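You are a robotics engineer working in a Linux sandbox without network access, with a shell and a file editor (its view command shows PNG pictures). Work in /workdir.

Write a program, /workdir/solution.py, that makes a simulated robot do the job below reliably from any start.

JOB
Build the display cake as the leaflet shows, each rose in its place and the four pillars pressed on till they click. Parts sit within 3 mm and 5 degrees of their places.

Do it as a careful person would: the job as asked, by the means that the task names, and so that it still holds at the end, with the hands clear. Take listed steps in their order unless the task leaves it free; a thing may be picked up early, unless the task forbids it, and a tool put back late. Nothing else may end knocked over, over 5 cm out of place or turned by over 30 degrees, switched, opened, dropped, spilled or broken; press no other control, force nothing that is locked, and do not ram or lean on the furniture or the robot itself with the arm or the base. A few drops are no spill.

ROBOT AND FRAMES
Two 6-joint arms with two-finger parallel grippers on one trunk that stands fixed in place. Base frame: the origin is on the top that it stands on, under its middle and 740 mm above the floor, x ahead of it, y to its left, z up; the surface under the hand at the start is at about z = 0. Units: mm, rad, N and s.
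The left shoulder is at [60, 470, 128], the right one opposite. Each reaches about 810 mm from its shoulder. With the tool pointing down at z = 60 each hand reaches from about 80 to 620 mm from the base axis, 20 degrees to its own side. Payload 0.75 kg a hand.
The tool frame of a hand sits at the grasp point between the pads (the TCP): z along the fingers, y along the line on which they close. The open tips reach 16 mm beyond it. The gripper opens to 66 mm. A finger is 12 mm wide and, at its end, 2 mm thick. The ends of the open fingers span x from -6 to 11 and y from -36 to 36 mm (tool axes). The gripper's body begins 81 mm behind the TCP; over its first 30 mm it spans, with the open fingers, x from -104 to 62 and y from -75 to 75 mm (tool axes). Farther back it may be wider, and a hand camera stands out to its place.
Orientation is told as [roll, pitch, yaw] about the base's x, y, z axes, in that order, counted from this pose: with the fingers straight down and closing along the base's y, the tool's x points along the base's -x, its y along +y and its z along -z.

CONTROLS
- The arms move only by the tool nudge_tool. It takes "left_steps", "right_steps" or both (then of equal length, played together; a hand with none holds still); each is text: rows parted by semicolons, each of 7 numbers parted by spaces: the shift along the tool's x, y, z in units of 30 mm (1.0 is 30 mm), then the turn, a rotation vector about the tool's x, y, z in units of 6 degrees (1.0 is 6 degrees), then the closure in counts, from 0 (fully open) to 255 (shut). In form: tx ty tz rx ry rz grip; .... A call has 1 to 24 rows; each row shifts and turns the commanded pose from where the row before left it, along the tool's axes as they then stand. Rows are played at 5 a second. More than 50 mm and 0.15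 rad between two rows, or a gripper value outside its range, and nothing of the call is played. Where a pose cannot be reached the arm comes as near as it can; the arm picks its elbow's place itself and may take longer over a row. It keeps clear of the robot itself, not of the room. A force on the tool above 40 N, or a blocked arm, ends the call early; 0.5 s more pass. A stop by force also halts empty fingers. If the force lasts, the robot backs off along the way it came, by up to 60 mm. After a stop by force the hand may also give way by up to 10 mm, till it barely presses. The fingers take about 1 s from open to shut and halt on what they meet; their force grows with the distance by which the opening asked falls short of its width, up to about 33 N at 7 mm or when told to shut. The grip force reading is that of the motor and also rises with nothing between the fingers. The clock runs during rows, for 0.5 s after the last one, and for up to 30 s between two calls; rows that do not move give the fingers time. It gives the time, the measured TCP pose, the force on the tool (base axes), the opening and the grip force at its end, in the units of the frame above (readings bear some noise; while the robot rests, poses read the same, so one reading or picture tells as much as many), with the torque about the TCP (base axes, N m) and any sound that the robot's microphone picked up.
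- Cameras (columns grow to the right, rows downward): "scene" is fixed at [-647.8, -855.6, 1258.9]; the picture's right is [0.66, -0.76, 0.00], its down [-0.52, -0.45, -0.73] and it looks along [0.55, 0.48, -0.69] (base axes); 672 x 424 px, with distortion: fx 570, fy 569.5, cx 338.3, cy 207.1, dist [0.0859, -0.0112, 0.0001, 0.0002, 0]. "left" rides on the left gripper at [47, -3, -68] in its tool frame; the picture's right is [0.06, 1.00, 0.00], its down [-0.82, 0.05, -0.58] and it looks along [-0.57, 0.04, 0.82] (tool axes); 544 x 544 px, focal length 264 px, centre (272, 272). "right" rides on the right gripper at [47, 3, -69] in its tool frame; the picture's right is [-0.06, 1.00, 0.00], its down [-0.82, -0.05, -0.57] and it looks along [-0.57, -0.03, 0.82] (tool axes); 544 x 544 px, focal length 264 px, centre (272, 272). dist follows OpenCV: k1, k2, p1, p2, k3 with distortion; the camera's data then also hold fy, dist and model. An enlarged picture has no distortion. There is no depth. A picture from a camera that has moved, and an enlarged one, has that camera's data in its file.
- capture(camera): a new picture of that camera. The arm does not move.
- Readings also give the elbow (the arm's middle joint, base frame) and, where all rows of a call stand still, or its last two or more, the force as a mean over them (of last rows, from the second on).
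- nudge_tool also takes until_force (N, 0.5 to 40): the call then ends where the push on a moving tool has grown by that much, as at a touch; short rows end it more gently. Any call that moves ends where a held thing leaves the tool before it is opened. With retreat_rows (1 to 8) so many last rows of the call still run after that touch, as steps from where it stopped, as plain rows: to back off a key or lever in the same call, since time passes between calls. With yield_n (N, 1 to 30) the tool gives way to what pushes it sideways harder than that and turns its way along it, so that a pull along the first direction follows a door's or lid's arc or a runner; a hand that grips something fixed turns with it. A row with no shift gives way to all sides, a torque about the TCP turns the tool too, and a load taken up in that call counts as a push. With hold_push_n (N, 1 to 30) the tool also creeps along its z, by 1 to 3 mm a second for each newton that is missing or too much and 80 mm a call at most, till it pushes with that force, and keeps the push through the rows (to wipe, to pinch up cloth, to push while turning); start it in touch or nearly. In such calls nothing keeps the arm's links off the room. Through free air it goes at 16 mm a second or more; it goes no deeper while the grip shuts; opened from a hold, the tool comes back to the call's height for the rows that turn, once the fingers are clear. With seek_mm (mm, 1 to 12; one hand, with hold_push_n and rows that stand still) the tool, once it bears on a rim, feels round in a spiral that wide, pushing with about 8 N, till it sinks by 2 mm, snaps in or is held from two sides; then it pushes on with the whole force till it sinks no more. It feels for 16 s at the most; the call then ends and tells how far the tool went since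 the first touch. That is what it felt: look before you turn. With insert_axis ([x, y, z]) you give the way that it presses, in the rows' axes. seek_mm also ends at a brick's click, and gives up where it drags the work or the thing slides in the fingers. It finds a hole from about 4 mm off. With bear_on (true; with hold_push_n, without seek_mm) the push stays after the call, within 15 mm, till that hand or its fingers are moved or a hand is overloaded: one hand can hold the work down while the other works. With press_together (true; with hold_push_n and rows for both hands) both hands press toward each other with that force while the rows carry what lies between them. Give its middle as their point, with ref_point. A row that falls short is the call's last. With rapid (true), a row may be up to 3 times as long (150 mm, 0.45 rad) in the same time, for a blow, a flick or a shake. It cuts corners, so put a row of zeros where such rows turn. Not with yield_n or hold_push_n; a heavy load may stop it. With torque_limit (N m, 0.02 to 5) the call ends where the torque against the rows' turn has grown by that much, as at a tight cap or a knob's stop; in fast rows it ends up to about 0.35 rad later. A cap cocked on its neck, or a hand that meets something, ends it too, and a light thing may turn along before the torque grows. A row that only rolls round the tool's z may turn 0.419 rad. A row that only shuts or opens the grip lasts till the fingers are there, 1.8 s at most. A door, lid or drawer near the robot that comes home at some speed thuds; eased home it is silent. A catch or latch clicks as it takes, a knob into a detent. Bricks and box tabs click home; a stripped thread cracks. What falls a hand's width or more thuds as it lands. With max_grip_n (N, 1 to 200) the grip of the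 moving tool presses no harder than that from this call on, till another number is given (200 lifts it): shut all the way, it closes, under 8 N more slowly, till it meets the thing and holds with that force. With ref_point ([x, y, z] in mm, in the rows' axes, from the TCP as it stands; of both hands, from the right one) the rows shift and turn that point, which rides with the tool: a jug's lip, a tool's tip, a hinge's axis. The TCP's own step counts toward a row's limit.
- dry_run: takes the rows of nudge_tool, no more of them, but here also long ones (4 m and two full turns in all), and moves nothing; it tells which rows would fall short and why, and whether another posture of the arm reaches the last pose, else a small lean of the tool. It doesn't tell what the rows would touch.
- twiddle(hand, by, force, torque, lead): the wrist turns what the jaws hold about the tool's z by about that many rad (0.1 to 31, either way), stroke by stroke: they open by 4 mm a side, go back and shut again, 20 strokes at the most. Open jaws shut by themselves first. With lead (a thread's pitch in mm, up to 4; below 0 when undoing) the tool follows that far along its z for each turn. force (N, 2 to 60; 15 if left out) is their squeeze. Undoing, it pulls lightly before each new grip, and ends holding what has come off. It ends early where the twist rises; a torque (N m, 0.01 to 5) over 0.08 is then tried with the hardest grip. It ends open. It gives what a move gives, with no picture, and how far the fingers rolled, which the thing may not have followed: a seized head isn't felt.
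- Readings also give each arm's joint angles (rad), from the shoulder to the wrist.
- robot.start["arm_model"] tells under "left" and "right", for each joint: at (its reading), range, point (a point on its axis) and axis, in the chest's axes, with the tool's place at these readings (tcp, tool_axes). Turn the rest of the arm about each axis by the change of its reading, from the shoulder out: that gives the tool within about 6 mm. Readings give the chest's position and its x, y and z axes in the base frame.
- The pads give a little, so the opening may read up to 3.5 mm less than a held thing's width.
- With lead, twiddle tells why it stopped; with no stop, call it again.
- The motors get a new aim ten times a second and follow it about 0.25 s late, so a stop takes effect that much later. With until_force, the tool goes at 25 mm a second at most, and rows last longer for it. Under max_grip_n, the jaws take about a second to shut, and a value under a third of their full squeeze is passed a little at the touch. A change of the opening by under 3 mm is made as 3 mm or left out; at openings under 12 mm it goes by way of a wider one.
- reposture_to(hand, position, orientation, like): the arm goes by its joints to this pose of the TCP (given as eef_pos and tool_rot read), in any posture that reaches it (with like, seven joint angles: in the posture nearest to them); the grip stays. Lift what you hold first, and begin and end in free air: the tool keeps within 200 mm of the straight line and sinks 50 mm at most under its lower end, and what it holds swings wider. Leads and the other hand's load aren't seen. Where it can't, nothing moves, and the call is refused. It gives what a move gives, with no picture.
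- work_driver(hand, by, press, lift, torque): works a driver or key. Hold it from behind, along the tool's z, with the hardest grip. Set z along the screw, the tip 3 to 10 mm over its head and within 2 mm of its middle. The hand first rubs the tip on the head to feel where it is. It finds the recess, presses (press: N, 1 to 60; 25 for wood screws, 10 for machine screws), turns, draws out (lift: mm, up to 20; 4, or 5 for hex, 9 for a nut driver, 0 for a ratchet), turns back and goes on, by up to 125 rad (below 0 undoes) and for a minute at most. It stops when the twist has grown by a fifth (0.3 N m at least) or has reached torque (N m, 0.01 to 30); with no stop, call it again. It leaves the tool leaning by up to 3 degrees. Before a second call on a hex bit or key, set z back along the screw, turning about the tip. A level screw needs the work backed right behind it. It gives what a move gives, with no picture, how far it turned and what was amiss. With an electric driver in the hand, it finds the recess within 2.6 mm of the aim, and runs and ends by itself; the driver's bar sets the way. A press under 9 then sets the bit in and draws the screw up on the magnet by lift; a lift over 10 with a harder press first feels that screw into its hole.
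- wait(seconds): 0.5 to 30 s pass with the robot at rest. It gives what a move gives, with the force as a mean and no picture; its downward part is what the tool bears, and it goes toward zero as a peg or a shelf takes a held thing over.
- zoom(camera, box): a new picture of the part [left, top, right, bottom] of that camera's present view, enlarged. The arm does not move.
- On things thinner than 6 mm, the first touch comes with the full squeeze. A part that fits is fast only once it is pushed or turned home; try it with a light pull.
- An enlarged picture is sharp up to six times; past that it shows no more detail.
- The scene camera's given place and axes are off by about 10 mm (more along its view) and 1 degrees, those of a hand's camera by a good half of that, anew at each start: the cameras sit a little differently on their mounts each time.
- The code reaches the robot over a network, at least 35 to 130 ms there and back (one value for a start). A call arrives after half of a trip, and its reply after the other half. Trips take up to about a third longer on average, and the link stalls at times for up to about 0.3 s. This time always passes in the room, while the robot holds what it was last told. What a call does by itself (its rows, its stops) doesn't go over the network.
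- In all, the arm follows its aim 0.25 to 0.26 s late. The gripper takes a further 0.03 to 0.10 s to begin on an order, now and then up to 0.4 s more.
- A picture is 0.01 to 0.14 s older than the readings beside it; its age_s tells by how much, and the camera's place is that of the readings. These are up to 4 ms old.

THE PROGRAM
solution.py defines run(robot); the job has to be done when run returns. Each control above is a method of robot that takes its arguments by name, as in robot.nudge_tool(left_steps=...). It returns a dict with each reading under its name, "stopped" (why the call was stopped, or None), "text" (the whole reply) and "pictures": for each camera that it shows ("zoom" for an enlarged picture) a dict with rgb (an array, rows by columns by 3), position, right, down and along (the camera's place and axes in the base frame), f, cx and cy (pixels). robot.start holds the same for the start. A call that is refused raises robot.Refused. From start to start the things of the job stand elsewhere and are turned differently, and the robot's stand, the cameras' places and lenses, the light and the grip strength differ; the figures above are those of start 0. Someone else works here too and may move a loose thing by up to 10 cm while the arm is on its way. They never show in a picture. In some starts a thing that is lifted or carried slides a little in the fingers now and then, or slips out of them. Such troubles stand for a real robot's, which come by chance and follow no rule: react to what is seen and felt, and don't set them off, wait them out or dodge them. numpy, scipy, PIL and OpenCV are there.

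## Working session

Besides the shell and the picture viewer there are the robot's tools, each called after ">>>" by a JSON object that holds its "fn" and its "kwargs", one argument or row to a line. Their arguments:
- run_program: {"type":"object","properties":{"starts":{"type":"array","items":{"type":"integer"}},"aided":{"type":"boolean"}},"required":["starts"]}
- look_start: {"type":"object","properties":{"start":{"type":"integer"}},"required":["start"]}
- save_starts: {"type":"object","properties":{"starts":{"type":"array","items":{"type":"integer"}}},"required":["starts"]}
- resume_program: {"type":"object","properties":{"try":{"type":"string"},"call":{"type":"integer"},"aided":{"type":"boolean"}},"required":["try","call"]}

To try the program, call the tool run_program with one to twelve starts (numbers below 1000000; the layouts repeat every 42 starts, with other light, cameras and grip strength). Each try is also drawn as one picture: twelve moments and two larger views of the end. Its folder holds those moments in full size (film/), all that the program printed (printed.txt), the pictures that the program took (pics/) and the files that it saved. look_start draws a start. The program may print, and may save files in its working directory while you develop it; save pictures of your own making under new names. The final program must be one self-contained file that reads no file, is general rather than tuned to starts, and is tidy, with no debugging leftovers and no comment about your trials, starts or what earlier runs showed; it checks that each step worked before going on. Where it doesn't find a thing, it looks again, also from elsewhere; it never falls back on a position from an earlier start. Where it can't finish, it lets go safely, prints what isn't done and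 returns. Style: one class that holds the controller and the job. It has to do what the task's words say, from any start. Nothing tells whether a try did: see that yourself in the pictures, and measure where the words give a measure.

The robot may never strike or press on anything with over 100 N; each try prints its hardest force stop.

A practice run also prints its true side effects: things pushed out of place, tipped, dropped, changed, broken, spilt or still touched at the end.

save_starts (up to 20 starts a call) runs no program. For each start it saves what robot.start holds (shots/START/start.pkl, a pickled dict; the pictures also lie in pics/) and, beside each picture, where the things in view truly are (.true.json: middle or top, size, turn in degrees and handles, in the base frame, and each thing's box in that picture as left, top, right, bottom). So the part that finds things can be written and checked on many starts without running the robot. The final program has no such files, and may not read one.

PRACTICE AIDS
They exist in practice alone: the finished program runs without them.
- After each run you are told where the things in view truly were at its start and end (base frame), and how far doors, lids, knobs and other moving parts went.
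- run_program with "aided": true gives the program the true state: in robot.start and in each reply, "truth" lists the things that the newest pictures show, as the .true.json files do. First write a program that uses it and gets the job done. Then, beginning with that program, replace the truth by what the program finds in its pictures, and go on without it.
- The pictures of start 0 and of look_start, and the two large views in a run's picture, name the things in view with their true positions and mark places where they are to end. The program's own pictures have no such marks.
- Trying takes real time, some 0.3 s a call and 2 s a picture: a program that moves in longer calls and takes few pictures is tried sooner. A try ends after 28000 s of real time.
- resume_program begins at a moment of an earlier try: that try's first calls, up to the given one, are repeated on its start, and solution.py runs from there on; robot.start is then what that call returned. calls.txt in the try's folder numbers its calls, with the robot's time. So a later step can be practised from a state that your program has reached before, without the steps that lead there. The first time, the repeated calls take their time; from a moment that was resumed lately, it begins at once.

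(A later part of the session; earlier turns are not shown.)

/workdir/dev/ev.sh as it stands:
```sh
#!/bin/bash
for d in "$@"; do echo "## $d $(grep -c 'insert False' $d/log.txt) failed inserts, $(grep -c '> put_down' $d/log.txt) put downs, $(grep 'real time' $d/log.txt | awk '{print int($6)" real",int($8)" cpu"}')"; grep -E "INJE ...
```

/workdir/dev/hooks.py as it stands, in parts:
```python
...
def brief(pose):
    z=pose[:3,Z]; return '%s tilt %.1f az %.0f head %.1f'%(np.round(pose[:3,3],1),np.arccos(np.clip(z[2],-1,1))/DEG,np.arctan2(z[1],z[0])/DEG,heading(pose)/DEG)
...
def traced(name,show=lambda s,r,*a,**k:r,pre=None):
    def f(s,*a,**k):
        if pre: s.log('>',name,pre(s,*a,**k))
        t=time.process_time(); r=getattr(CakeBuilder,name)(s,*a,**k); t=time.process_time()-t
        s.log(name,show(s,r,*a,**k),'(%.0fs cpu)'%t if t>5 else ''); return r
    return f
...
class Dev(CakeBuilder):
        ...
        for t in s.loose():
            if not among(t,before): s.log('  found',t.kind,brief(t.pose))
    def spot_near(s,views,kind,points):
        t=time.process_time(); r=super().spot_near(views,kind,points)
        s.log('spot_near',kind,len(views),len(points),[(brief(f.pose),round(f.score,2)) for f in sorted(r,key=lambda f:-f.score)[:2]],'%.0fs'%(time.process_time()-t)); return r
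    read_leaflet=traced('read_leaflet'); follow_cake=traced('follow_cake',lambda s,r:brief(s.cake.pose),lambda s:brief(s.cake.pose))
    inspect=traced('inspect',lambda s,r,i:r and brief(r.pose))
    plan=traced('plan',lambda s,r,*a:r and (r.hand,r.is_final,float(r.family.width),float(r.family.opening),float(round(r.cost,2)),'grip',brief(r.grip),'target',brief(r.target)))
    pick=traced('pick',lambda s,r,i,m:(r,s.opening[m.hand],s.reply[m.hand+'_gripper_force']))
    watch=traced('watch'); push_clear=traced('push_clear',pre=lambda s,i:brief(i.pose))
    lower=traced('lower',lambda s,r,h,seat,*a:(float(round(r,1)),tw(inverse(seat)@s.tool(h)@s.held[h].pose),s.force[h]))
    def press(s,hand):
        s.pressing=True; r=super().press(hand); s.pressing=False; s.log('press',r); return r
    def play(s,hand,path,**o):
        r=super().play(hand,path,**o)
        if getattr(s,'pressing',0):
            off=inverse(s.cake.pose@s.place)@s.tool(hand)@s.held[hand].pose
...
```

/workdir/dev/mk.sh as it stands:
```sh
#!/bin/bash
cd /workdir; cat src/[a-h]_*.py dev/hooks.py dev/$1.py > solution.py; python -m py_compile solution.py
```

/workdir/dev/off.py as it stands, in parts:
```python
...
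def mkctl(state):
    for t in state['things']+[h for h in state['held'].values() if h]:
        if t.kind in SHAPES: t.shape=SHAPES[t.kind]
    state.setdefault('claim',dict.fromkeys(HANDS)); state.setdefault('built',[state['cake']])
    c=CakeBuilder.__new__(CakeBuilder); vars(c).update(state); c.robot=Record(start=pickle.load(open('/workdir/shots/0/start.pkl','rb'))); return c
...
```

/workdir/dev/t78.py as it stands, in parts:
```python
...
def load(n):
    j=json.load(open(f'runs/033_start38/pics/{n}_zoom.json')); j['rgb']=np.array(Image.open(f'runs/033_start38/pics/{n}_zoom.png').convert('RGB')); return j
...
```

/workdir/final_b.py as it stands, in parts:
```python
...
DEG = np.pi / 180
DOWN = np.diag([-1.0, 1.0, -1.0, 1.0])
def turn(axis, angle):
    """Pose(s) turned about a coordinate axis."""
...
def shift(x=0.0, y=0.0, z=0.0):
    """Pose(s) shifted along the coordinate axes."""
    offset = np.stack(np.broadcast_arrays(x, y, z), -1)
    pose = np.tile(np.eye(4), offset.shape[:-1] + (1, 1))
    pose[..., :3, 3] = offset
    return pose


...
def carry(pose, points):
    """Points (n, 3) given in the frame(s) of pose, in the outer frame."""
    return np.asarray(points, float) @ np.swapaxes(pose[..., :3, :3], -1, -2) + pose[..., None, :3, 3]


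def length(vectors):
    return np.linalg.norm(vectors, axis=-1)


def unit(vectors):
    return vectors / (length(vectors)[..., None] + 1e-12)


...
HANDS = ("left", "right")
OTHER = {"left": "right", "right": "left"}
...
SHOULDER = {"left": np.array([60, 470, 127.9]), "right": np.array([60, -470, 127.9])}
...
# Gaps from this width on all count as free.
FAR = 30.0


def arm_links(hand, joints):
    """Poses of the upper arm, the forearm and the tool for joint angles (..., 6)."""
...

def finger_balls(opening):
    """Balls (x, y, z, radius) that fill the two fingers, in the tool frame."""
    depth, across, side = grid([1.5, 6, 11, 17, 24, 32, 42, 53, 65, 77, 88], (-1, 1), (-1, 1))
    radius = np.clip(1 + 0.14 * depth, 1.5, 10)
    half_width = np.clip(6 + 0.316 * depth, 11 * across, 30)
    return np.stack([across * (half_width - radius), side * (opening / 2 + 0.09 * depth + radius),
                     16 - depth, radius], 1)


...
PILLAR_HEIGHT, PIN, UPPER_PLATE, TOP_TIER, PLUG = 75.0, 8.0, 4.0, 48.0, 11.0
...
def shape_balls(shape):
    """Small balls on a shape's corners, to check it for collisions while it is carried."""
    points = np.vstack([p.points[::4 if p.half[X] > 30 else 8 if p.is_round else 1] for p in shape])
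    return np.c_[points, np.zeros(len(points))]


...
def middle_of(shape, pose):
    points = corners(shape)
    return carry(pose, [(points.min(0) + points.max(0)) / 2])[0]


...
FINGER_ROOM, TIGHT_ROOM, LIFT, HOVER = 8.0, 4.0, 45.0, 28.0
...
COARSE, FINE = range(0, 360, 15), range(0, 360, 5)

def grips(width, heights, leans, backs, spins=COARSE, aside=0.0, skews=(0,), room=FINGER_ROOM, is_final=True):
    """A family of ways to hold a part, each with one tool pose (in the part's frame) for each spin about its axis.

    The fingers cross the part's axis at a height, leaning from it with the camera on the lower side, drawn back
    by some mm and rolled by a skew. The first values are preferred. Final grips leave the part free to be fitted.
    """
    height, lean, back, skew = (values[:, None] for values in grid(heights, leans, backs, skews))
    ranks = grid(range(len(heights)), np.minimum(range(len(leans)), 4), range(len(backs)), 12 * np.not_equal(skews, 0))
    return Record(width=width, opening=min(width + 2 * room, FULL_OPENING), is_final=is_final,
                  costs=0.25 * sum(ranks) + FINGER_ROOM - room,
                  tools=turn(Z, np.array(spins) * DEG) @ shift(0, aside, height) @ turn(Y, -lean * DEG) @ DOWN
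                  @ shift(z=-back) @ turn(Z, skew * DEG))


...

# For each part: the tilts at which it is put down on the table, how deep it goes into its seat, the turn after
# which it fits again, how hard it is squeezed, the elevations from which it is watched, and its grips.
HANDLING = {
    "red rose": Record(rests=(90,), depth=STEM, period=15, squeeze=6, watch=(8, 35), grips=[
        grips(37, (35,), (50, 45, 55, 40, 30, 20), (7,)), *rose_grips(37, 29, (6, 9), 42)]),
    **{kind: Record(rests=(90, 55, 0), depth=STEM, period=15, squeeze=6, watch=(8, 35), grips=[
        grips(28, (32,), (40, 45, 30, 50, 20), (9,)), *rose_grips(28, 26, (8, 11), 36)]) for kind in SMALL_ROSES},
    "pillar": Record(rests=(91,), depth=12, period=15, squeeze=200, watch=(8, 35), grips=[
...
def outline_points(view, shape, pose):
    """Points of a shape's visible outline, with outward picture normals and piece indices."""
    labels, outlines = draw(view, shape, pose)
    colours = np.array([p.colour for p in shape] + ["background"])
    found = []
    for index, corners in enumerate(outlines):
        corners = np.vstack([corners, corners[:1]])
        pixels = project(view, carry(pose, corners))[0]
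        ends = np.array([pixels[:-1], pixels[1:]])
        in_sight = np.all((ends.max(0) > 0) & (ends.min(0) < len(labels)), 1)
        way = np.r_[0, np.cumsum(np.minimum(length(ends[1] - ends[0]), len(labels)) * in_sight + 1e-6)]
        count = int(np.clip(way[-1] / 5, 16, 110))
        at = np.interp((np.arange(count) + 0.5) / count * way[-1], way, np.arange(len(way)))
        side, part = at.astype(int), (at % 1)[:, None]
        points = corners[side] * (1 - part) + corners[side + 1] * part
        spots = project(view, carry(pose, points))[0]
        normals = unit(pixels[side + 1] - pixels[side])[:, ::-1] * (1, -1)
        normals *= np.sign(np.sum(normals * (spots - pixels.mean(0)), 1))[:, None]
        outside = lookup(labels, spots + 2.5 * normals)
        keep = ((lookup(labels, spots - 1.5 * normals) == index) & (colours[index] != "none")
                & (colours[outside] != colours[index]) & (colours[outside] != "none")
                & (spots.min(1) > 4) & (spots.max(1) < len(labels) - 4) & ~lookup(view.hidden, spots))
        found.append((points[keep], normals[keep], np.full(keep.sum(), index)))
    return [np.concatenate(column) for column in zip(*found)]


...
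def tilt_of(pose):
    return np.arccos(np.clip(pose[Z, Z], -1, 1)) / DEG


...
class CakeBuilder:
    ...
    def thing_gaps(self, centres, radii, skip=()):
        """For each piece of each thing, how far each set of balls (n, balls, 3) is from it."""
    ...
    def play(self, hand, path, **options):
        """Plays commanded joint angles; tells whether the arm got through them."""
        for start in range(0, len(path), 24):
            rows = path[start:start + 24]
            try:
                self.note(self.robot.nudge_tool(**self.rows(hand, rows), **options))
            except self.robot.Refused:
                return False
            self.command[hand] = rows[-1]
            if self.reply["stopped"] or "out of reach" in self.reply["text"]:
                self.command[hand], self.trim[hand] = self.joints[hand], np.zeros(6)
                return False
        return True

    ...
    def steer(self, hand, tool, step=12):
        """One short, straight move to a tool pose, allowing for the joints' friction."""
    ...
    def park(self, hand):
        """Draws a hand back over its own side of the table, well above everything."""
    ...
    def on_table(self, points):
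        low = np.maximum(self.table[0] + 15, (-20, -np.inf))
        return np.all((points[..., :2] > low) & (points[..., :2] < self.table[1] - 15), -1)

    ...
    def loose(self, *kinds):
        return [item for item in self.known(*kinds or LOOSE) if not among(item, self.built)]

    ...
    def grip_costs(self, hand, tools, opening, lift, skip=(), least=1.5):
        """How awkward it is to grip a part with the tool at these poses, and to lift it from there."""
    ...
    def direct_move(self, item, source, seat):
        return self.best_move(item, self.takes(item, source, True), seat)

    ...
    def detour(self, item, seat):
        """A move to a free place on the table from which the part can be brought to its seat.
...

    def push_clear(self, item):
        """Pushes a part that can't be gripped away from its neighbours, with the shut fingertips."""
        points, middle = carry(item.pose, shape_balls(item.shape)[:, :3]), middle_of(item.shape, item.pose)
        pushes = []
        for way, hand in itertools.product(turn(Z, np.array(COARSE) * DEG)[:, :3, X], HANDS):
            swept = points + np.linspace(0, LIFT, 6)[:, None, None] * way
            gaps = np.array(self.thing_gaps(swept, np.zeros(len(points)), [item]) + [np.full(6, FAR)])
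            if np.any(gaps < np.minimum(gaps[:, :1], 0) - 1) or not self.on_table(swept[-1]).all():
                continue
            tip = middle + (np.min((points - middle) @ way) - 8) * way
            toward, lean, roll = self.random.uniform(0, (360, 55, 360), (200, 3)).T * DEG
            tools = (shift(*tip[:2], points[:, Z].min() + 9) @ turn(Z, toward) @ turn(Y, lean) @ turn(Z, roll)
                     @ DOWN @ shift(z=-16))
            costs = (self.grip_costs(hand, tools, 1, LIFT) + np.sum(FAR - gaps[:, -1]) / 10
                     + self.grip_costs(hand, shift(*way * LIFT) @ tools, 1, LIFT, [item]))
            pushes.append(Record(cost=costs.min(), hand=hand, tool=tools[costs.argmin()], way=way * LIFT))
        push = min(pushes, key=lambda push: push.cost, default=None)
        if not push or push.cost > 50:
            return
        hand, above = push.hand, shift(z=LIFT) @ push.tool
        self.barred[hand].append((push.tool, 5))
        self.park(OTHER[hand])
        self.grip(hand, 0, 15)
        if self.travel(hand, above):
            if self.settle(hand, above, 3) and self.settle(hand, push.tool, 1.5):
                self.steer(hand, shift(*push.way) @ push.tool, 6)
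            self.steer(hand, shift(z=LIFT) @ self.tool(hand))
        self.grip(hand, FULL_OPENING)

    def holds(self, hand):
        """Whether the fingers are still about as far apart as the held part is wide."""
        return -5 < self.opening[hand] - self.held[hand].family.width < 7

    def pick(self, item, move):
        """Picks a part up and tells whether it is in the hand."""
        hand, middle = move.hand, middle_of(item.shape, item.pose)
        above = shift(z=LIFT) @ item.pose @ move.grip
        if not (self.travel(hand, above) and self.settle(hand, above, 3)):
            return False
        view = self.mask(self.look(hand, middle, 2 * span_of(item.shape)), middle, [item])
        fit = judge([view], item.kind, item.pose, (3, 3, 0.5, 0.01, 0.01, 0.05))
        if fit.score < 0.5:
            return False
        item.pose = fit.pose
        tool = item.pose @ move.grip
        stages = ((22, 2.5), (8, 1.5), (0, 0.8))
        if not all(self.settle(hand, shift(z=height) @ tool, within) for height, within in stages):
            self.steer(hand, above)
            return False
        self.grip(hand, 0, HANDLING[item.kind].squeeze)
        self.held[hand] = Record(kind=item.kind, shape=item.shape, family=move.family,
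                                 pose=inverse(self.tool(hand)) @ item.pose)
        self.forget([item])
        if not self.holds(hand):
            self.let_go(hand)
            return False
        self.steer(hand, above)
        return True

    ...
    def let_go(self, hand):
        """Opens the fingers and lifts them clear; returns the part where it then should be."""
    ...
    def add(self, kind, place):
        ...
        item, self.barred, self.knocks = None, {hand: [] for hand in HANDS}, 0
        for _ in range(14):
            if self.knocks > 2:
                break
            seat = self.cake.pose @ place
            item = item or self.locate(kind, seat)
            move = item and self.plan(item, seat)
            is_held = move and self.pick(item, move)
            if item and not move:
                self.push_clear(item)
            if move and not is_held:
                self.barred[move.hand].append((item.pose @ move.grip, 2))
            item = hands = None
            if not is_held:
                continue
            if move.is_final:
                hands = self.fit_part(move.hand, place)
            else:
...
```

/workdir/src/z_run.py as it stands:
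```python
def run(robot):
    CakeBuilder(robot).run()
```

View /tmp/sheets/tier.png

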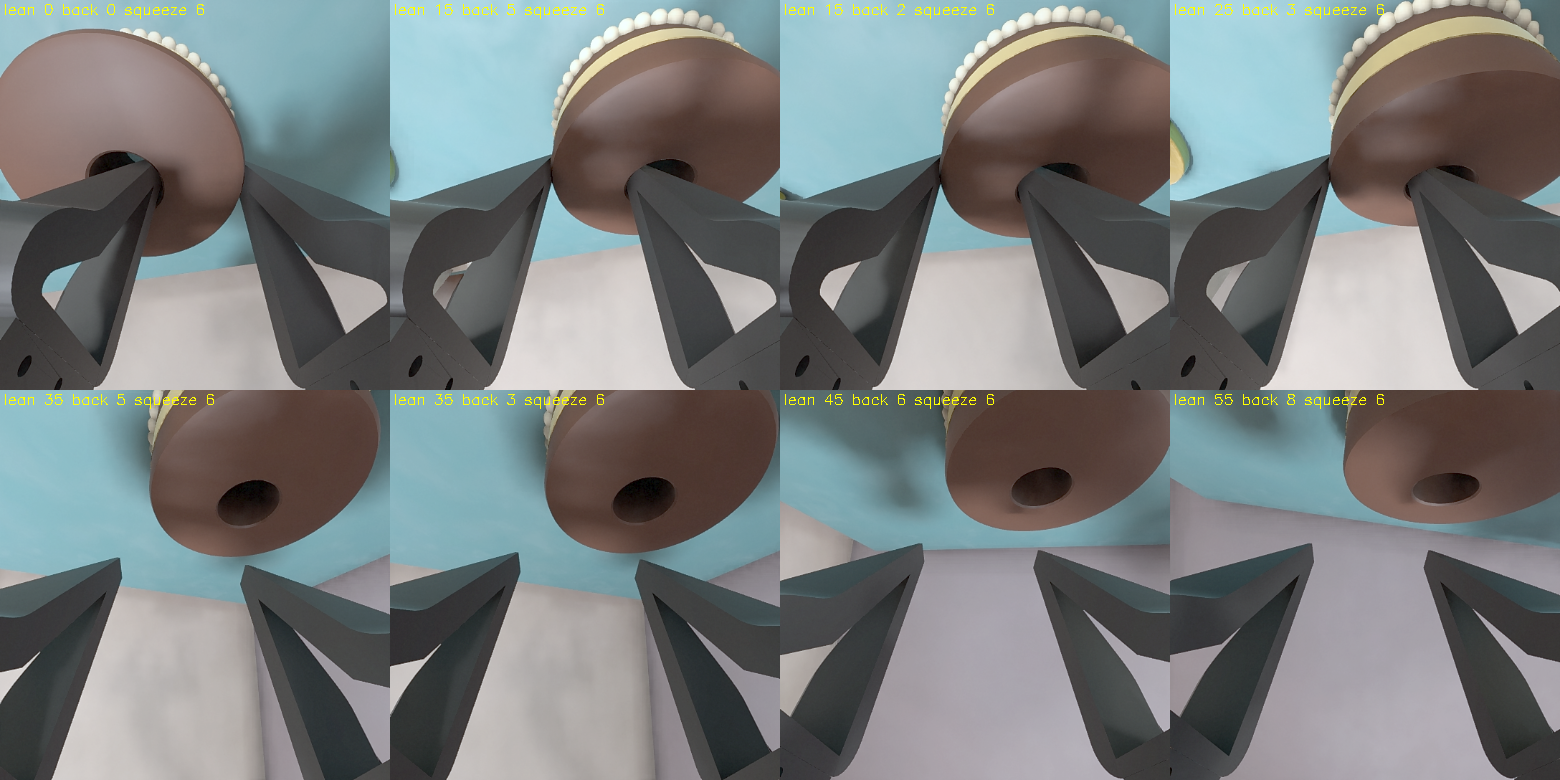

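```bash
cd /workdir; mkdir -p src_b; cp src/* src_b/; python3 - <<'E'
import re
def sub(p,old,new):
    s=open(p).read(); assert s.count(old)==1,(p,old,s.count(old)); open(p,'w').write(s.replace(old,new))
import glob
def find(text):
    r=[p for p in sorted(glob.glob('src/*.py')) if text in open(p).read()]; assert len(r)==1,(text,r); return r[0]
def rep(old,new): sub(find(old),old,new)
rep('''FAR = 30.0
''','''FAR = 30.0
# How far from a shoulder the fingers can still point nearly straight down over the cake.
EASY_REACH = 560.0
''')
rep('''def finger_balls(opening):''','''def shoulder_distance(point):
    """How far a point is from the nearer shoulder, seen from above."""
    return min(length((point - shoulder)[:2]) for shoulder in SHOULDER.values())


def finger_balls(opening):''')
rep('''def grips(width, heights, leans, backs, spins=COARSE, aside=0.0, skews=(0,), room=FINGER_ROOM, is_final=True):''',
'''def grips(width, heights, leans, backs, spins=COARSE, aside=0.0, skews=(0,), room=FINGER_ROOM, is_final=True,
          is_weak=False):''')
rep('''    by some mm and rolled by a skew. The first values are preferred. Final grips leave the part free to be fitted.
''','''    by some mm and rolled by a skew. The first values are preferred. Final grips leave the part free to be fitted;
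    weak ones are only for a cake that stands too far out for the others.
''')
rep('''FULL_OPENING), is_final=is_final,
                  costs''','''FULL_OPENING), is_final=is_final, is_weak=is_weak,
                  costs''')
rep('''# For each part: the tilts at which''','''def wall_grips(rise, leans, is_weak=False):
    """Ways to hold the top tier by its wall. The more the finger in its hole leans, the worse it holds."""
    return [grips(40, (TOP_TIER + rise,), leans, (5,), aside=aside, is_weak=is_weak) for aside in (30.5, -30.5)]


DRAG_GRIPS = wall_grips(4, (25, 35, 45, 55))
# For each part: the tilts at which''')
rep('''watch=(8, 35), grips=[
        grips(40, (TOP_TIER,), (15, 25, 35), (5,), aside=aside) for aside in (30.5, -30.5)]),''',
'''watch=(8, 35), grips=[
        *wall_grips(0, (15, 20)), *wall_grips(1, (25, 30, 35), is_weak=True)]),''')
rep('''        found = []
        for hand, family in itertools.product(HANDS, HANDLING[item.kind].grips):
            if is_final and not family.is_final:
''','''        found, is_near = [], shoulder_distance(self.cake.pose[:3, 3]) < EASY_REACH
        for hand, family in itertools.product(HANDS, HANDLING[item.kind].grips):
            if (is_final and not family.is_final) or (is_near and family.is_weak):
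''')
p=find('    def push_clear'); s=open(p).read()
old=s[s.index('    def push_clear'):s.index('    def holds')]
new='''    def slides(self, item):
        """The ways in which a part is free to slide, each with a cost that is low if it ends clear and near an arm."""
        points, found = carry(item.pose, shape_balls(item.shape)[:, :3]), []
        for way in turn(Z, np.array(COARSE) * DEG)[:, :3, X] * LIFT:
            swept = points + np.linspace(0, 1, 6)[:, None, None] * way
            gaps = np.array(self.thing_gaps(swept, np.zeros(len(points)), [item]) + [np.full(6, FAR)])
            if np.all(gaps >= np.minimum(gaps[:, :1], 0) - 1) and self.on_table(swept[-1]).all():
                beyond = max(shoulder_distance(swept[-1].mean(0)) - EASY_REACH, 0)
                found.append((way, np.sum(FAR - gaps[:, -1]) / 10 + beyond / 5))
        return found

    def drag_near(self, item):
        """Draws the top tier nearer by its wall, where it stands too far out to be lifted; tells whether it tried."""
        if item.kind != "top tier" or item.pose[Z, 3] > 5 or shoulder_distance(item.pose[:3, 3]) < EASY_REACH:
            return False
        moves = []
        for (way, cost), hand, family in itertools.product(self.slides(item), HANDS, DRAG_GRIPS):
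            costs = family.costs[:, None] + sum(self.grip_costs(hand, pose @ family.tools, family.opening, LIFT, [item])
                                                for pose in (item.pose, shift(*way) @ item.pose))
            grip = family.tools[np.unravel_index(costs.argmin(), costs.shape)]
            moves.append(Record(cost=cost + costs.min(), hand=hand, family=family, grip=grip, way=way))
        move = min(moves, key=lambda move: move.cost, default=None)
        if not move or move.cost > 100:
            return False
        self.barred[move.hand].append((item.pose @ move.grip, 5))
        self.park(OTHER[move.hand])
        self.grip(move.hand, move.family.opening)
        if self.pick(item, move, move.way):
            self.let_go(move.hand)
        return True

    def push_clear(self, item):
        """Pushes a part that can't be gripped away from its neighbours, with the shut fingertips."""
        points, middle = carry(item.pose, shape_balls(item.shape)[:, :3]), middle_of(item.shape, item.pose)
        pushes = []
        for (way, cost), hand in itertools.product(self.slides(item), HANDS):
            tip = middle + (np.min((points - middle) @ unit(way)) - 8) * unit(way)
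            toward, lean, roll = self.random.uniform(0, (360, 55, 360), (200, 3)).T * DEG
            tools = (shift(*tip[:2], points[:, Z].min() + 9) @ turn(Z, toward) @ turn(Y, lean) @ turn(Z, roll)
                     @ DOWN @ shift(z=-16))
            costs = self.grip_costs(hand, tools, 1, LIFT) + self.grip_costs(hand, shift(*way) @ tools, 1, LIFT, [item])
            pushes.append(Record(cost=cost + costs.min(), hand=hand, tool=tools[costs.argmin()], way=way))
        push = min(pushes, key=lambda push: push.cost, default=None)
        if not push or push.cost > 100:
            return
'''+old[old.index('        hand, above = push.hand'):]
sub(p,old,new)
rep('''    def pick(self, item, move):
        """Picks a part up and tells whether it is in the hand."""''','''    def pick(self, item, move, way=(0, 0, LIFT)):
        """Grips a part and lifts it, or takes it another short way; tells whether it was gripped."""''')
rep('''            return False
        self.steer(hand, above)
        return True''','''            return False
        self.steer(hand, shift(*way) @ tool)
        return True''')
rep('''            if item and not move:
                self.push_clear(item)''','''            if item and not move and not self.drag_near(item):
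                self.push_clear(item)''')
sub('dev/hooks.py',"pick=traced('pick',lambda s,r,i,m:","drag_near=traced('drag_near',pre=lambda s,i:brief(i.pose)); pick=traced('pick',lambda s,r,i,m,*a:")
E
sed -i 's/push_clear|/push_clear|drag_near|/' dev/ev.sh; dev/final.sh; cp final_b.py solution.py
cat > dev/t81.py <<'E'
exec(open('/workdir/dev/off.py').read())
import os
for f in sorted(glob.glob('/workdir/runs/0[23]*/step10.pkl')):
    if '/036_' in f or '/020' in f or '/021' in f: continue
    state,_=pickle.load(open(f,'rb')); c=mkctl(state); c.barred={h:[] for h in HANDS}
    it=c.loose('top tier')
    if not it: print(f,'no tier'); continue
    item=it[0]; seat=c.cake.pose@shift(z=165); t=time.process_time(); out=[]
    p0=item.pose[:2,3].copy()
    for k in range(4):
        m=c.direct_move(item,item.pose,seat) or c.detour(item,seat)
        if not m: out.append('NONE d=%.0f'%shoulder_distance(item.pose[:3,3])); break
        out.append('%s lean %.0f cost %.1f %s'%(m.hand[0],180-tilt_of(m.grip),m.cost,'seat' if m.is_final else np.round(m.target[:2,3])))
        if m.is_final: break
        item.pose=m.target
    print(f.split('/')[3].ljust(13),'cake',np.round(c.cake.pose[:2,3]),'tier',np.round(p0),out,'%.0fs'%(time.process_time()-t))
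E
python3 dev/t81.py
```

```text
1955 lines; long: [] trailing: [] 3 blanks: 0
used once: ['__init__']
no doc: ['__init__', 'residuals']
colours ['pink', 'yellow']
[]
022_start0    cake [300.   1.] tier [381. 213.] ['l lean 15 cost 0.1 seat'] 0s
022_start10   cake [355. -47.] tier [429. 162.] ['l lean 15 cost 1.2 [209. 119.]', 'r lean 20 cost 1.2 seat'] 1s
022_start15   cake [245.  48.] tier [318. 248.] ['l lean 15 cost 0.1 seat'] 0s
022_start16   cake [350. -53.] tier [535. 218.] ['l lean 15 cost 0.9 [196.  91.]', 'r lean 15 cost 0.9 seat'] 1s
022_start18   cake [353. -54.] tier [502. 143.] ['l lean 15 cost 0.9 [214. 114.]', 'r lean 15 cost 0.9 seat'] 2s
022_start19   cake [350. -54.] tier [579.  58.] ['NONE d=663'] 0s
022_start2    cake [348.  37.] tier [553. 179.] ['l lean 15 cost 0.1 seat'] 0s
022_start4    cake [319. -48.] tier [414. 373.] ['l lean 15 cost 1.8 [156. 130.]', 'r lean 20 cost 1.7 seat'] 3s
022_start6    cake [251. -57.] tier [337. 140.] ['l lean 20 cost 0.8 seat'] 0s
022_start7    cake [323. -10.] tier [424. 239.] ['l lean 15 cost 0.4 seat'] 0s
022_start8    cake [292. -57.] tier [360. 153.] ['l lean 15 cost 2.1 [144. 102.]', 'r lean 20 cost 1.7 seat'] 3s
022_start9    cake [373. -77.] tier [441. 137.] ['l lean 15 cost 0.8 [187.  22.]', 'r lean 15 cost 0.6 seat'] 1s
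023_start11   cake [345. -50.] tier [564. 135.] ['l lean 15 cost 1.3 [207. 138.]', 'r lean 20 cost 1.3 seat'] 1s
023_start12   cake [348.  53.] tier [462. 270.] ['l lean 15 cost 0.1 seat'] 0s
026_start1    cake [295. -49.] tier [440. 158.] ['l lean 20 cost 0.9 seat'] 0s
026_start11   cake [293. -27.] tier [564. 135.] ['l lean 15 cost 0.4 seat'] 0s
026_start13   cake [318. -65.] tier [571. 129.] ['l lean 15 cost 1.2 [184.  93.]', 'r lean 15 cost 1.0 seat'] 1s
026_start3    cake [297. -52.] tier [518. 226.] ['l lean 20 cost 0.8 seat'] 0s
027_start42   cake [301.   2.] tier [381. 212.] ['l lean 15 cost 0.2 seat'] 0s
027_start43   cake [349. -55.] tier [441. 157.] ['l lean 15 cost 1.6 [178. 109.]', 'r lean 20 cost 1.5 seat'] 1s
027_start44   cake [349.  43.] tier [552. 179.] ['l lean 15 cost 0.1 seat'] 0s
027_start45   cake [297. -53.] tier [516. 225.] ['l lean 20 cost 0.8 seat'] 0s
027_start46   cake [239. -67.] tier [415. 373.] ['l lean 20 cost 1.2 seat'] 0s
027_start47   cake [339. -68.] tier [473. 182.] ['l lean 15 cost 1.1 [208. 123.]', 'r lean 20 cost 1.1 seat'] 1s
027_start48   cake [251. -52.] tier [337. 140.] ['l lean 20 cost 0.7 seat'] 0s
027_start49   cake [324.  -4.] tier [423. 238.] ['l lean 15 cost 0.3 seat'] 0s
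027_start50   cake [294. -52.] tier [359. 154.] ['l lean 20 cost 1.0 seat'] 0s
027_start51   cake [373. -73.] tier [442. 139.] ['l lean 15 cost 0.6 [215.  80.]', 'r lean 15 cost 0.6 seat'] 1s
027_start52   cake [354. -50.] tier [429. 162.] ['l lean 15 cost 1.3 [174.  70.]', 'r lean 15 cost 1.0 seat'] 1s
027_start53   cake [344. -51.] tier [563. 135.] ['l lean 15 cost 0.8 [196. 100.]', 'r lean 15 cost 0.8 seat'] 1s
028_start54   cake [347.  52.] tier [461. 271.] ['l lean 15 cost 0.1 seat'] 0s
028_start55   cake [317. -65.] tier [570. 129.] ['l lean 15 cost 1.1 [203. 107.]', 'r lean 15 cost 1.0 seat'] 4s
028_start56   cake [349. -50.] tier [514. 176.] ['l lean 15 cost 1.2 [184. 110.]', 'r lean 20 cost 1.1 seat'] 1s
028_start58   cake [349. -52.] tier [536. 217.] ['l lean 15 cost 2.0 [150.  50.]', 'r lean 15 cost 1.3 seat'] 1s
028_start59   cake [329. -56.] tier [426. 141.] ['l lean 15 cost 1.4 [158.  73.]', 'r lean 15 cost 1.0 seat'] 1s
028_start60   cake [354. -55.] tier [503. 145.] ['l lean 15 cost 0.8 [199. 100.]', 'r lean 15 cost 0.8 seat'] 1s
028_start61   cake [353. -52.] tier [578.  56.] ['NONE d=663'] 0s
028_start84   cake [299.   1.] tier [380. 213.] ['l lean 15 cost 0.1 seat'] 0s
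028_start91   cake [324.  -6.] tier [424. 238.] ['l lean 15 cost 0.3 seat'] 0s
028_start92   cake [292. -55.] tier [360. 154.] ['l lean 15 cost 2.5 [132.  92.]', 'r lean 20 cost 1.8 seat'] 3s
028_start93   cake [293. -36.] tier [442. 138.] ['l lean 20 cost 0.6 seat'] 0s
029_start21   cake [322.  -8.] tier [585. 191.] ['l lean 15 cost 0.4 seat'] 0s
029_start22   cake [305. -49.] tier [526. 203.] ['l lean 15 cost 1.5 [186. 132.]', 'r lean 20 cost 1.5 seat'] 1s
029_start23   cake [348. -46.] tier [536. 263.] ['l lean 15 cost 0.8 [192.  93.]', 'r lean 15 cost 0.8 seat'] 1s
029_start24   cake [234.  -4.] tier [424. 202.] ['l lean 15 cost 0.1 seat'] 0s
029_start25   cake [302.  -6.] tier [574. 112.] ['l lean 20 cost 0.4 seat'] 0s
029_start26   cake [296.  -9.] tier [401. 198.] ['l lean 15 cost 0.2 seat'] 0s
029_start27   cake [348. -50.] tier [421. 177.] ['l lean 15 cost 1.1 [186. 117.]', 'r lean 20 cost 1.1 seat'] 1s
029_start28   cake [359.   7.] tier [435. 255.] ['l lean 20 cost 0.5 seat'] 0s
029_start29   cake [314.   5.] tier [566. 243.] ['l lean 15 cost 0.1 seat'] 0s
029_start57   cake [246.  45.] tier [318. 248.] ['l lean 15 cost 0.1 seat'] 0s
032_start20   cake [298.  -5.] tier [381. 217.] ['l lean 15 cost 0.2 seat'] 0s
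032_start24   cake [303.   0.] tier [424. 202.] ['l lean 15 cost 0.1 seat'] 0s
032_start49   cake [324.  -4.] tier [424. 239.] ['l lean 15 cost 0.3 seat'] 0s
032_start68   cake [297.  -5.] tier [401. 198.] ['l lean 15 cost 0.2 seat'] 0s
032_start70   cake [359.   7.] tier [435. 255.] ['l lean 20 cost 0.4 seat'] 0s
032_start71   cake [314.   5.] tier [567. 243.] ['l lean 15 cost 0.2 seat'] 0s
034_start33   cake [316. -84.] tier [429. 146.] ['l lean 15 cost 1.9 [132.  30.]', 'r lean 15 cost 1.1 seat'] 3s
034_start37   cake [261. -12.] tier [458. 122.] ['l lean 15 cost 0.2 seat'] 0s
034_start38   cake [247. -45.] tier [392. 182.] ['l lean 20 cost 0.6 seat'] 0s
035_start217  cake [325.  -3.] tier [425. 239.] ['l lean 15 cost 0.3 seat'] 0s
035_start223  cake [317. -67.] tier [570. 129.] ['l lean 15 cost 1.7 [181. 130.]', 'r lean 20 cost 1.6 seat'] 1s
035_start224  cake [265. -62.] tier [513. 175.] ['l lean 20 cost 1.0 seat'] 0s
035_start225  cake [245.  45.] tier [318. 247.] ['l lean 15 cost 0.1 seat'] 0s
035_start226  cake [349. -53.] tier [538. 218.] ['l lean 15 cost 2.0 [208. 150.]', 'r lean 20 cost 2.0 seat'] 0s
035_start227  cake [328. -58.] tier [426. 140.] ['l lean 15 cost 1.5 [162. 111.]', 'r lean 15 cost 1.3 seat'] 2s
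035_start228  cake [356. -56.] tier [502. 144.] ['l lean 15 cost 1.0 [191. 106.]', 'r lean 15 cost 1.0 seat'] 3s
035_start229  cake [353. -53.] tier [578.  57.] ['NONE d=662'] 0s
035_start230  cake [299.  -4.] tier [381. 217.] ['l lean 15 cost 0.2 seat'] 0s
035_start231  cake [321.  -7.] tier [584. 188.] ['l lean 15 cost 0.3 seat'] 0s
035_start232  cake [303. -51.] tier [525. 202.] ['l lean 15 cost 1.7 [164. 122.]', 'r lean 20 cost 1.6 seat'] 1s
035_start233  cake [350. -43.] tier [537. 264.] ['l lean 15 cost 0.9 [189.  91.]', 'r lean 15 cost 0.8 seat'] 1s
```

```bash
cd /workdir && ls && ls dev src runs | head -200 && cat dev/final.sh dev/mk.sh dev/x9.py dev/x12.py dev/ev.sh
```

```text
__pycache__
dev
final_a.py
final_b.py
pics
runs
shots
solution.py
src
src_b
src_bak_0140
src_bak_0330
src_bak_0410
src_bak_0530
src_bak_0700
src_bak_0940
start0
v
dev:
e1.py
e2.py
e3.py
e4.py
e5.py
e6.py
e7.py
e8.py
ed.py
ev.sh
fake.py
final.sh
hooks.py
lib0.py
mk.sh
off.py
sheet.py
t1.py
t10.py
t11.py
t12.py
t13.py
t14.py
t15.py
t16.py
t17.py
t18.py
t19.py
t2.py
t20.py
t21.py
t22.py
t23.py
t24.py
t25.py
t26.py
t27.py
t28.py
t29.py
t3.py
t30.py
t31.py
t32.py
t33.py
t34.py
t35.py
t36.py
t37.py
t38.py
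t4.py
t40.py
t41.py
t42.py
t43.py
t44.py
t45.py
t46.py
t47.py
t48.py
t49.py
t5.py
t50.py
t51.py
t52.py
t53.py
t54.py
t55.py
t56.py
t6.py
t60.py
t61.py
t62.py
t63.py
t64.py
t65.py
t66.py
t67.py
t68.py
t69.py
t7.py
t70.py
t71.py
t72.py
t73.py
t74.py
t75.py
t76.py
t77.py
t78.py
t79.py
t8.py
t80.py
t81.py
t9.py
tr.py
vis0.py
x1.py
x10.py
x11.py
x12.py
x13.py
x2.py
x3.py
x4.py
x5.py
x6.py
x7.py
x8.py
x9.py

runs:
020_start0
020_start1
020_start13
020_start3
020_start5
021_start1
022_start0
022_start10
022_start15
022_start16
022_start18
022_start19
022_start2
022_start4
022_start6
022_start7
022_start8
022_start9
023_start1
023_start11
023_start12
023_start13
023_start14
023_start17
023_start3
023_start5
024_start17
025_start17
026_start1
026_start11
026_start13
026_start14
026_start17
026_start3
026_start5
026_start6
027_start42
027_start43
027_start44
027_start45
027_start46
027_start47
027_start48
027_start49
027_start50
027_start51
027_start52
027_start53
028_start54
028_start55
028_start56
028_start57
028_start58
028_start59
028_start60
028_start61
028_start84
028_start91
028_start92
028_start93
029_start20
029_start21
029_start22
029_start23
029_start24
029_start25
029_start26
029_start27
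029_start28
029_start29
029_start57
031_start20
031_start24
031_start49
031_start68
031_start70
031_start71
032_start20
032_start24
032_start49
032_start68
032_start70
032_start71
033_start30
033_start31
033_start32
033_start33
033_start34
#!/bin/bash
cd /workdir; cat src/[a-h]_*.py src/z_run.py > solution.py
python - <<'P'
import ast,re
s=open('solution.py').read(); t=ast.parse(s); L=s.split('\n')
print(len(L),'lines; long:',[i+1 for i,l in enumerate(L) if len(l)>120],'trailing:',[i+1 for i,l in enumerate(L) if l!=l.rstrip()],'3 blanks:',s.count('\n\n\n\n'))
names=set()
for n in ast.walk(t):
    if isinstance(n,ast.FunctionDef): names.add(n.name)
    if isinstance(n,ast.Attribute) and isinstance(n.ctx,ast.Store): names.add(n.attr)
    if isinstance(n,ast.Name) and isinstance(n.ctx,ast.Store): names.add(n.id)
    if isinstance(n,ast.alias): names.add(n.asname or n.name)
print('used once:',[n for n in names if len(re.findall(r'\b%s\b'%re.escape(n),s))<2])
for f in ast.walk(t):
    if isinstance(f,ast.FunctionDef):
        st={n.id for n in ast.walk(f) if isinstance(n,ast.Name) and isinstance(n.ctx,ast.Store)}|{a.arg for a in f.args.args}
        ld={n.id for n in ast.walk(f) if isinstance(n,ast.Name) and isinstance(n.ctx,ast.Load)}
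        if st-ld-{'_','self'}: print('unused local',f.name,st-ld-{'_'})
        if f.end_lineno-f.lineno>40: print('long',f.name,f.end_lineno-f.lineno)
print('no doc:',[f.name for f in ast.walk(t) if isinstance(f,ast.FunctionDef) and not ast.get_docstring(f) and f.end_lineno-f.lineno>3])
print('colours',[c for c in re.findall(r'^    "(\w+)": \(\d',s,re.M) if s.count('"%s"'%c)<2])
print(re.findall(r'(?i).*\b(?:trial|debug|todo|pickle|open\(|truth|earlier).*',s))
P
#!/bin/bash
cd /workdir; cat src/[a-h]_*.py dev/hooks.py dev/$1.py > solution.py; python -m py_compile solution.py
LOAD="/workdir/runs/020_start1/step9.pkl"
def experiment(c):
    if not globals().get('LOAD'):
        c.prepare(); c.survey(); c.order=c.read_leaflet()
    n=len(c.built)-1
    for i,(kind,place) in enumerate(c.steps(c.order)):
        if i>=n and not c.add(kind,place): break
    for h in HANDS: c.park(h)
PATIENCE=40; TOUGH=True
def experiment(c):
    c.run()
#!/bin/bash
for d in "$@"; do echo "## $d $(grep -c 'insert False' $d/log.txt) failed inserts, $(grep -c '> put_down' $d/log.txt) put downs, $(grep 'real time' $d/log.txt | awk '{print int($6)" real",int($8)" cpu"}')"; grep -E "INJECT|follow_cake|misfit|GIVE|lost|NOTE|travel failed|not permitted|cake not seen|spot_near|plan None|inspect None|pick \(False|watch None|push_clear|drag_near|press False|in hand False|Error|add .* False" $d/log.txt | grep -v "heard: snap'\]" | cut -c1-${W:-150}; done
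```

```bash
cd /workdir && diff -ru src_b src | head -400
```

```text
diff -ru src_b/a_geometry.py src/a_geometry.py
--- src_b/a_geometry.py	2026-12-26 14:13:29.150075499 +0000
+++ src/a_geometry.py	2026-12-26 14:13:29.183163113 +0000
@@ -115,6 +115,8 @@
 FULL_OPENING = 66.0
 # Gaps from this width on all count as free.
 FAR = 30.0
+# How far from a shoulder the fingers can still point nearly straight down over the cake.
+EASY_REACH = 560.0
 
 
 def arm_links(hand, joints):
@@ -139,6 +141,11 @@
                      np.arccos(np.clip(m[..., 2, 2], -1, 1)), side * np.arctan2(m[..., 2, 1], -m[..., 2, 0])], -1)
 
 
+def shoulder_distance(point):
+    """How far a point is from the nearer shoulder, seen from above."""
+    return min(length((point - shoulder)[:2]) for shoulder in SHOULDER.values())
+
+
 def finger_balls(opening):
     """Balls (x, y, z, radius) that fill the two fingers, in the tool frame."""
     depth, across, side = grid([1.5, 6, 11, 17, 24, 32, 42, 53, 65, 77, 88], (-1, 1), (-1, 1))
diff -ru src_b/b_shapes.py src/b_shapes.py
--- src_b/b_shapes.py	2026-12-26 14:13:29.150135399 +0000
+++ src/b_shapes.py	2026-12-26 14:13:29.185026064 +0000
@@ -168,15 +168,17 @@
 COARSE, FINE = range(0, 360, 15), range(0, 360, 5)
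 
 
-def grips(width, heights, leans, backs, spins=COARSE, aside=0.0, skews=(0,), room=FINGER_ROOM, is_final=True):
+def grips(width, heights, leans, backs, spins=COARSE, aside=0.0, skews=(0,), room=FINGER_ROOM, is_final=True,
+          is_weak=False):
     """A family of ways to hold a part, each with one tool pose (in the part's frame) for each spin about its axis.
 
     The fingers cross the part's axis at a height, leaning from it with the camera on the lower side, drawn back
-    by some mm and rolled by a skew. The first values are preferred. Final grips leave the part free to be fitted.
+    by some mm and rolled by a skew. The first values are preferred. Final grips leave the part free to be fitted;
+    weak ones are only for a cake that stands too far out for the others.
     """
     height, lean, back, skew = (values[:, None] for values in grid(heights, leans, backs, skews))
     ranks = grid(range(len(heights)), np.minimum(range(len(leans)), 4), range(len(backs)), 12 * np.not_equal(skews, 0))
-    return Record(width=width, opening=min(width + 2 * room, FULL_OPENING), is_final=is_final,
+    return Record(width=width, opening=min(width + 2 * room, FULL_OPENING), is_final=is_final, is_weak=is_weak,
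                   costs=0.25 * sum(ranks) + FINGER_ROOM - room,
                   tools=turn(Z, np.array(spins) * DEG) @ shift(0, aside, height) @ turn(Y, -lean * DEG) @ DOWN
                   @ shift(z=-back) @ turn(Z, skew * DEG))
@@ -190,6 +192,12 @@
         grips(size, (size / 2,), (90, -90), backs, FINE, skews=(90, -90), room=6, is_final=False)]
 
 
+def wall_grips(rise, leans, is_weak=False):
+    """Ways to hold the top tier by its wall. The more the finger in its hole leans, the worse it holds."""
+    return [grips(40, (TOP_TIER + rise,), leans, (5,), aside=aside, is_weak=is_weak) for aside in (30.5, -30.5)]
+
+
+DRAG_GRIPS = wall_grips(4, (25, 35, 45, 55))
 # For each part: the tilts at which it is put down on the table, how deep it goes into its seat, the turn after
 # which it fits again, how hard it is squeezed, the elevations from which it is watched, and its grips.
 HANDLING = {
@@ -206,7 +214,7 @@
     "upper plate": Record(rests=(0,), depth=PIN, period=90, squeeze=200, watch=(-2, 2), grips=[
         grips(28.5, (28,), (25, 35, 15, 45), (7,))]),
     "top tier": Record(rests=(0,), depth=22, period=15, squeeze=6, watch=(8, 35), grips=[
-        grips(40, (TOP_TIER,), (15, 25, 35), (5,), aside=aside) for aside in (30.5, -30.5)]),
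+        *wall_grips(0, (15, 20)), *wall_grips(1, (25, 30, 35), is_weak=True)]),
     "topper": Record(rests=(0,), depth=PLUG, period=180, squeeze=15, watch=(8, 35), grips=[
         grips(12, (45,), (45, 55, 35, 65, 25), (6,), (90, 270)),
         grips(12, (45,), (0, -25, -45, -65, 90, -90), (6,), (90, 270), is_final=False),
diff -ru src_b/g_handling.py src/g_handling.py
--- src_b/g_handling.py	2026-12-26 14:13:29.150364159 +0000
+++ src/g_handling.py	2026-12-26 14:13:29.186369715 +0000
@@ -97,9 +97,9 @@
 
     def takes(self, item, source, is_final):
         """The best ways to pick a part up from a pose, for each hand and family of grips."""
-        found = []
+        found, is_near = [], shoulder_distance(self.cake.pose[:3, 3]) < EASY_REACH
         for hand, family in itertools.product(HANDS, HANDLING[item.kind].grips):
-            if is_final and not family.is_final:
+            if (is_final and not family.is_final) or (is_near and family.is_weak):
                 continue
             costs = family.costs[:, None] + self.grip_costs(hand, source @ family.tools, family.opening, LIFT, [item])
             ways = [way for way in np.argsort(costs.min(1))[:16] if np.isfinite(costs[way].min())]
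@@ -167,24 +167,50 @@
 
     # --- picking up and putting down
 
+    def slides(self, item):
+        """The ways in which a part is free to slide, each with a cost that is low if it ends clear and near an arm."""
+        points, found = carry(item.pose, shape_balls(item.shape)[:, :3]), []
+        for way in turn(Z, np.array(COARSE) * DEG)[:, :3, X] * LIFT:
+            swept = points + np.linspace(0, 1, 6)[:, None, None] * way
+            gaps = np.array(self.thing_gaps(swept, np.zeros(len(points)), [item]) + [np.full(6, FAR)])
+            if np.all(gaps >= np.minimum(gaps[:, :1], 0) - 1) and self.on_table(swept[-1]).all():
+                beyond = max(shoulder_distance(swept[-1].mean(0)) - EASY_REACH, 0)
+                found.append((way, np.sum(FAR - gaps[:, -1]) / 10 + beyond / 5))
+        return found
+
+    def drag_near(self, item):
+        """Draws the top tier nearer by its wall, where it stands too far out to be lifted; tells whether it tried."""
+        if item.kind != "top tier" or item.pose[Z, 3] > 5 or shoulder_distance(item.pose[:3, 3]) < EASY_REACH:
+            return False
+        moves = []
+        for (way, cost), hand, family in itertools.product(self.slides(item), HANDS, DRAG_GRIPS):
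+            costs = family.costs[:, None] + sum(self.grip_costs(hand, pose @ family.tools, family.opening, LIFT, [item])
+                                                for pose in (item.pose, shift(*way) @ item.pose))
+            grip = family.tools[np.unravel_index(costs.argmin(), costs.shape)]
+            moves.append(Record(cost=cost + costs.min(), hand=hand, family=family, grip=grip, way=way))
+        move = min(moves, key=lambda move: move.cost, default=None)
+        if not move or move.cost > 100:
+            return False
+        self.barred[move.hand].append((item.pose @ move.grip, 5))
+        self.park(OTHER[move.hand])
+        self.grip(move.hand, move.family.opening)
+        if self.pick(item, move, move.way):
+            self.let_go(move.hand)
+        return True
+
     def push_clear(self, item):
         """Pushes a part that can't be gripped away from its neighbours, with the shut fingertips."""
         points, middle = carry(item.pose, shape_balls(item.shape)[:, :3]), middle_of(item.shape, item.pose)
         pushes = []
-        for way, hand in itertools.product(turn(Z, np.array(COARSE) * DEG)[:, :3, X], HANDS):
-            swept = points + np.linspace(0, LIFT, 6)[:, None, None] * way
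-            gaps = np.array(self.thing_gaps(swept, np.zeros(len(points)), [item]) + [np.full(6, FAR)])
-            if np.any(gaps < np.minimum(gaps[:, :1], 0) - 1) or not self.on_table(swept[-1]).all():
-                continue
-            tip = middle + (np.min((points - middle) @ way) - 8) * way
+        for (way, cost), hand in itertools.product(self.slides(item), HANDS):
+            tip = middle + (np.min((points - middle) @ unit(way)) - 8) * unit(way)
             toward, lean, roll = self.random.uniform(0, (360, 55, 360), (200, 3)).T * DEG
             tools = (shift(*tip[:2], points[:, Z].min() + 9) @ turn(Z, toward) @ turn(Y, lean) @ turn(Z, roll)
                      @ DOWN @ shift(z=-16))
-            costs = (self.grip_costs(hand, tools, 1, LIFT) + np.sum(FAR - gaps[:, -1]) / 10
-                     + self.grip_costs(hand, shift(*way * LIFT) @ tools, 1, LIFT, [item]))
-            pushes.append(Record(cost=costs.min(), hand=hand, tool=tools[costs.argmin()], way=way * LIFT))
+            costs = self.grip_costs(hand, tools, 1, LIFT) + self.grip_costs(hand, shift(*way) @ tools, 1, LIFT, [item])
+            pushes.append(Record(cost=cost + costs.min(), hand=hand, tool=tools[costs.argmin()], way=way))
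         push = min(pushes, key=lambda push: push.cost, default=None)
-        if not push or push.cost > 50:
+        if not push or push.cost > 100:
             return
         hand, above = push.hand, shift(z=LIFT) @ push.tool
         self.barred[hand].append((push.tool, 5))
@@ -200,8 +226,8 @@
         """Whether the fingers are still about as far apart as the held part is wide."""
         return -5 < self.opening[hand] - self.held[hand].family.width < 7
 
-    def pick(self, item, move):
-        """Picks a part up and tells whether it is in the hand."""
+    def pick(self, item, move, way=(0, 0, LIFT)):
+        """Grips a part and lifts it, or takes it another short way; tells whether it was gripped."""
         hand, middle = move.hand, middle_of(item.shape, item.pose)
         above = shift(z=LIFT) @ item.pose @ move.grip
         if not (self.travel(hand, above) and self.settle(hand, above, 3)):
@@ -223,7 +249,7 @@
         if not self.holds(hand):
             self.let_go(hand)
             return False
-        self.steer(hand, above)
+        self.steer(hand, shift(*way) @ tool)
         return True
 
     def measure_in_hand(self, hand):
diff -ru src_b/h_job.py src/h_job.py
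--- src_b/h_job.py	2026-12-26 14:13:29.150405819 +0000
+++ src/h_job.py	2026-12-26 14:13:29.186650805 +0000
@@ -10,7 +10,7 @@
             item = item or self.locate(kind, seat)
             move = item and self.plan(item, seat)
             is_held = move and self.pick(item, move)
-            if item and not move:
+            if item and not move and not self.drag_near(item):
                 self.push_clear(item)
             if move and not is_held:
                 self.barred[move.hand].append((item.pose @ move.grip, 2))
```

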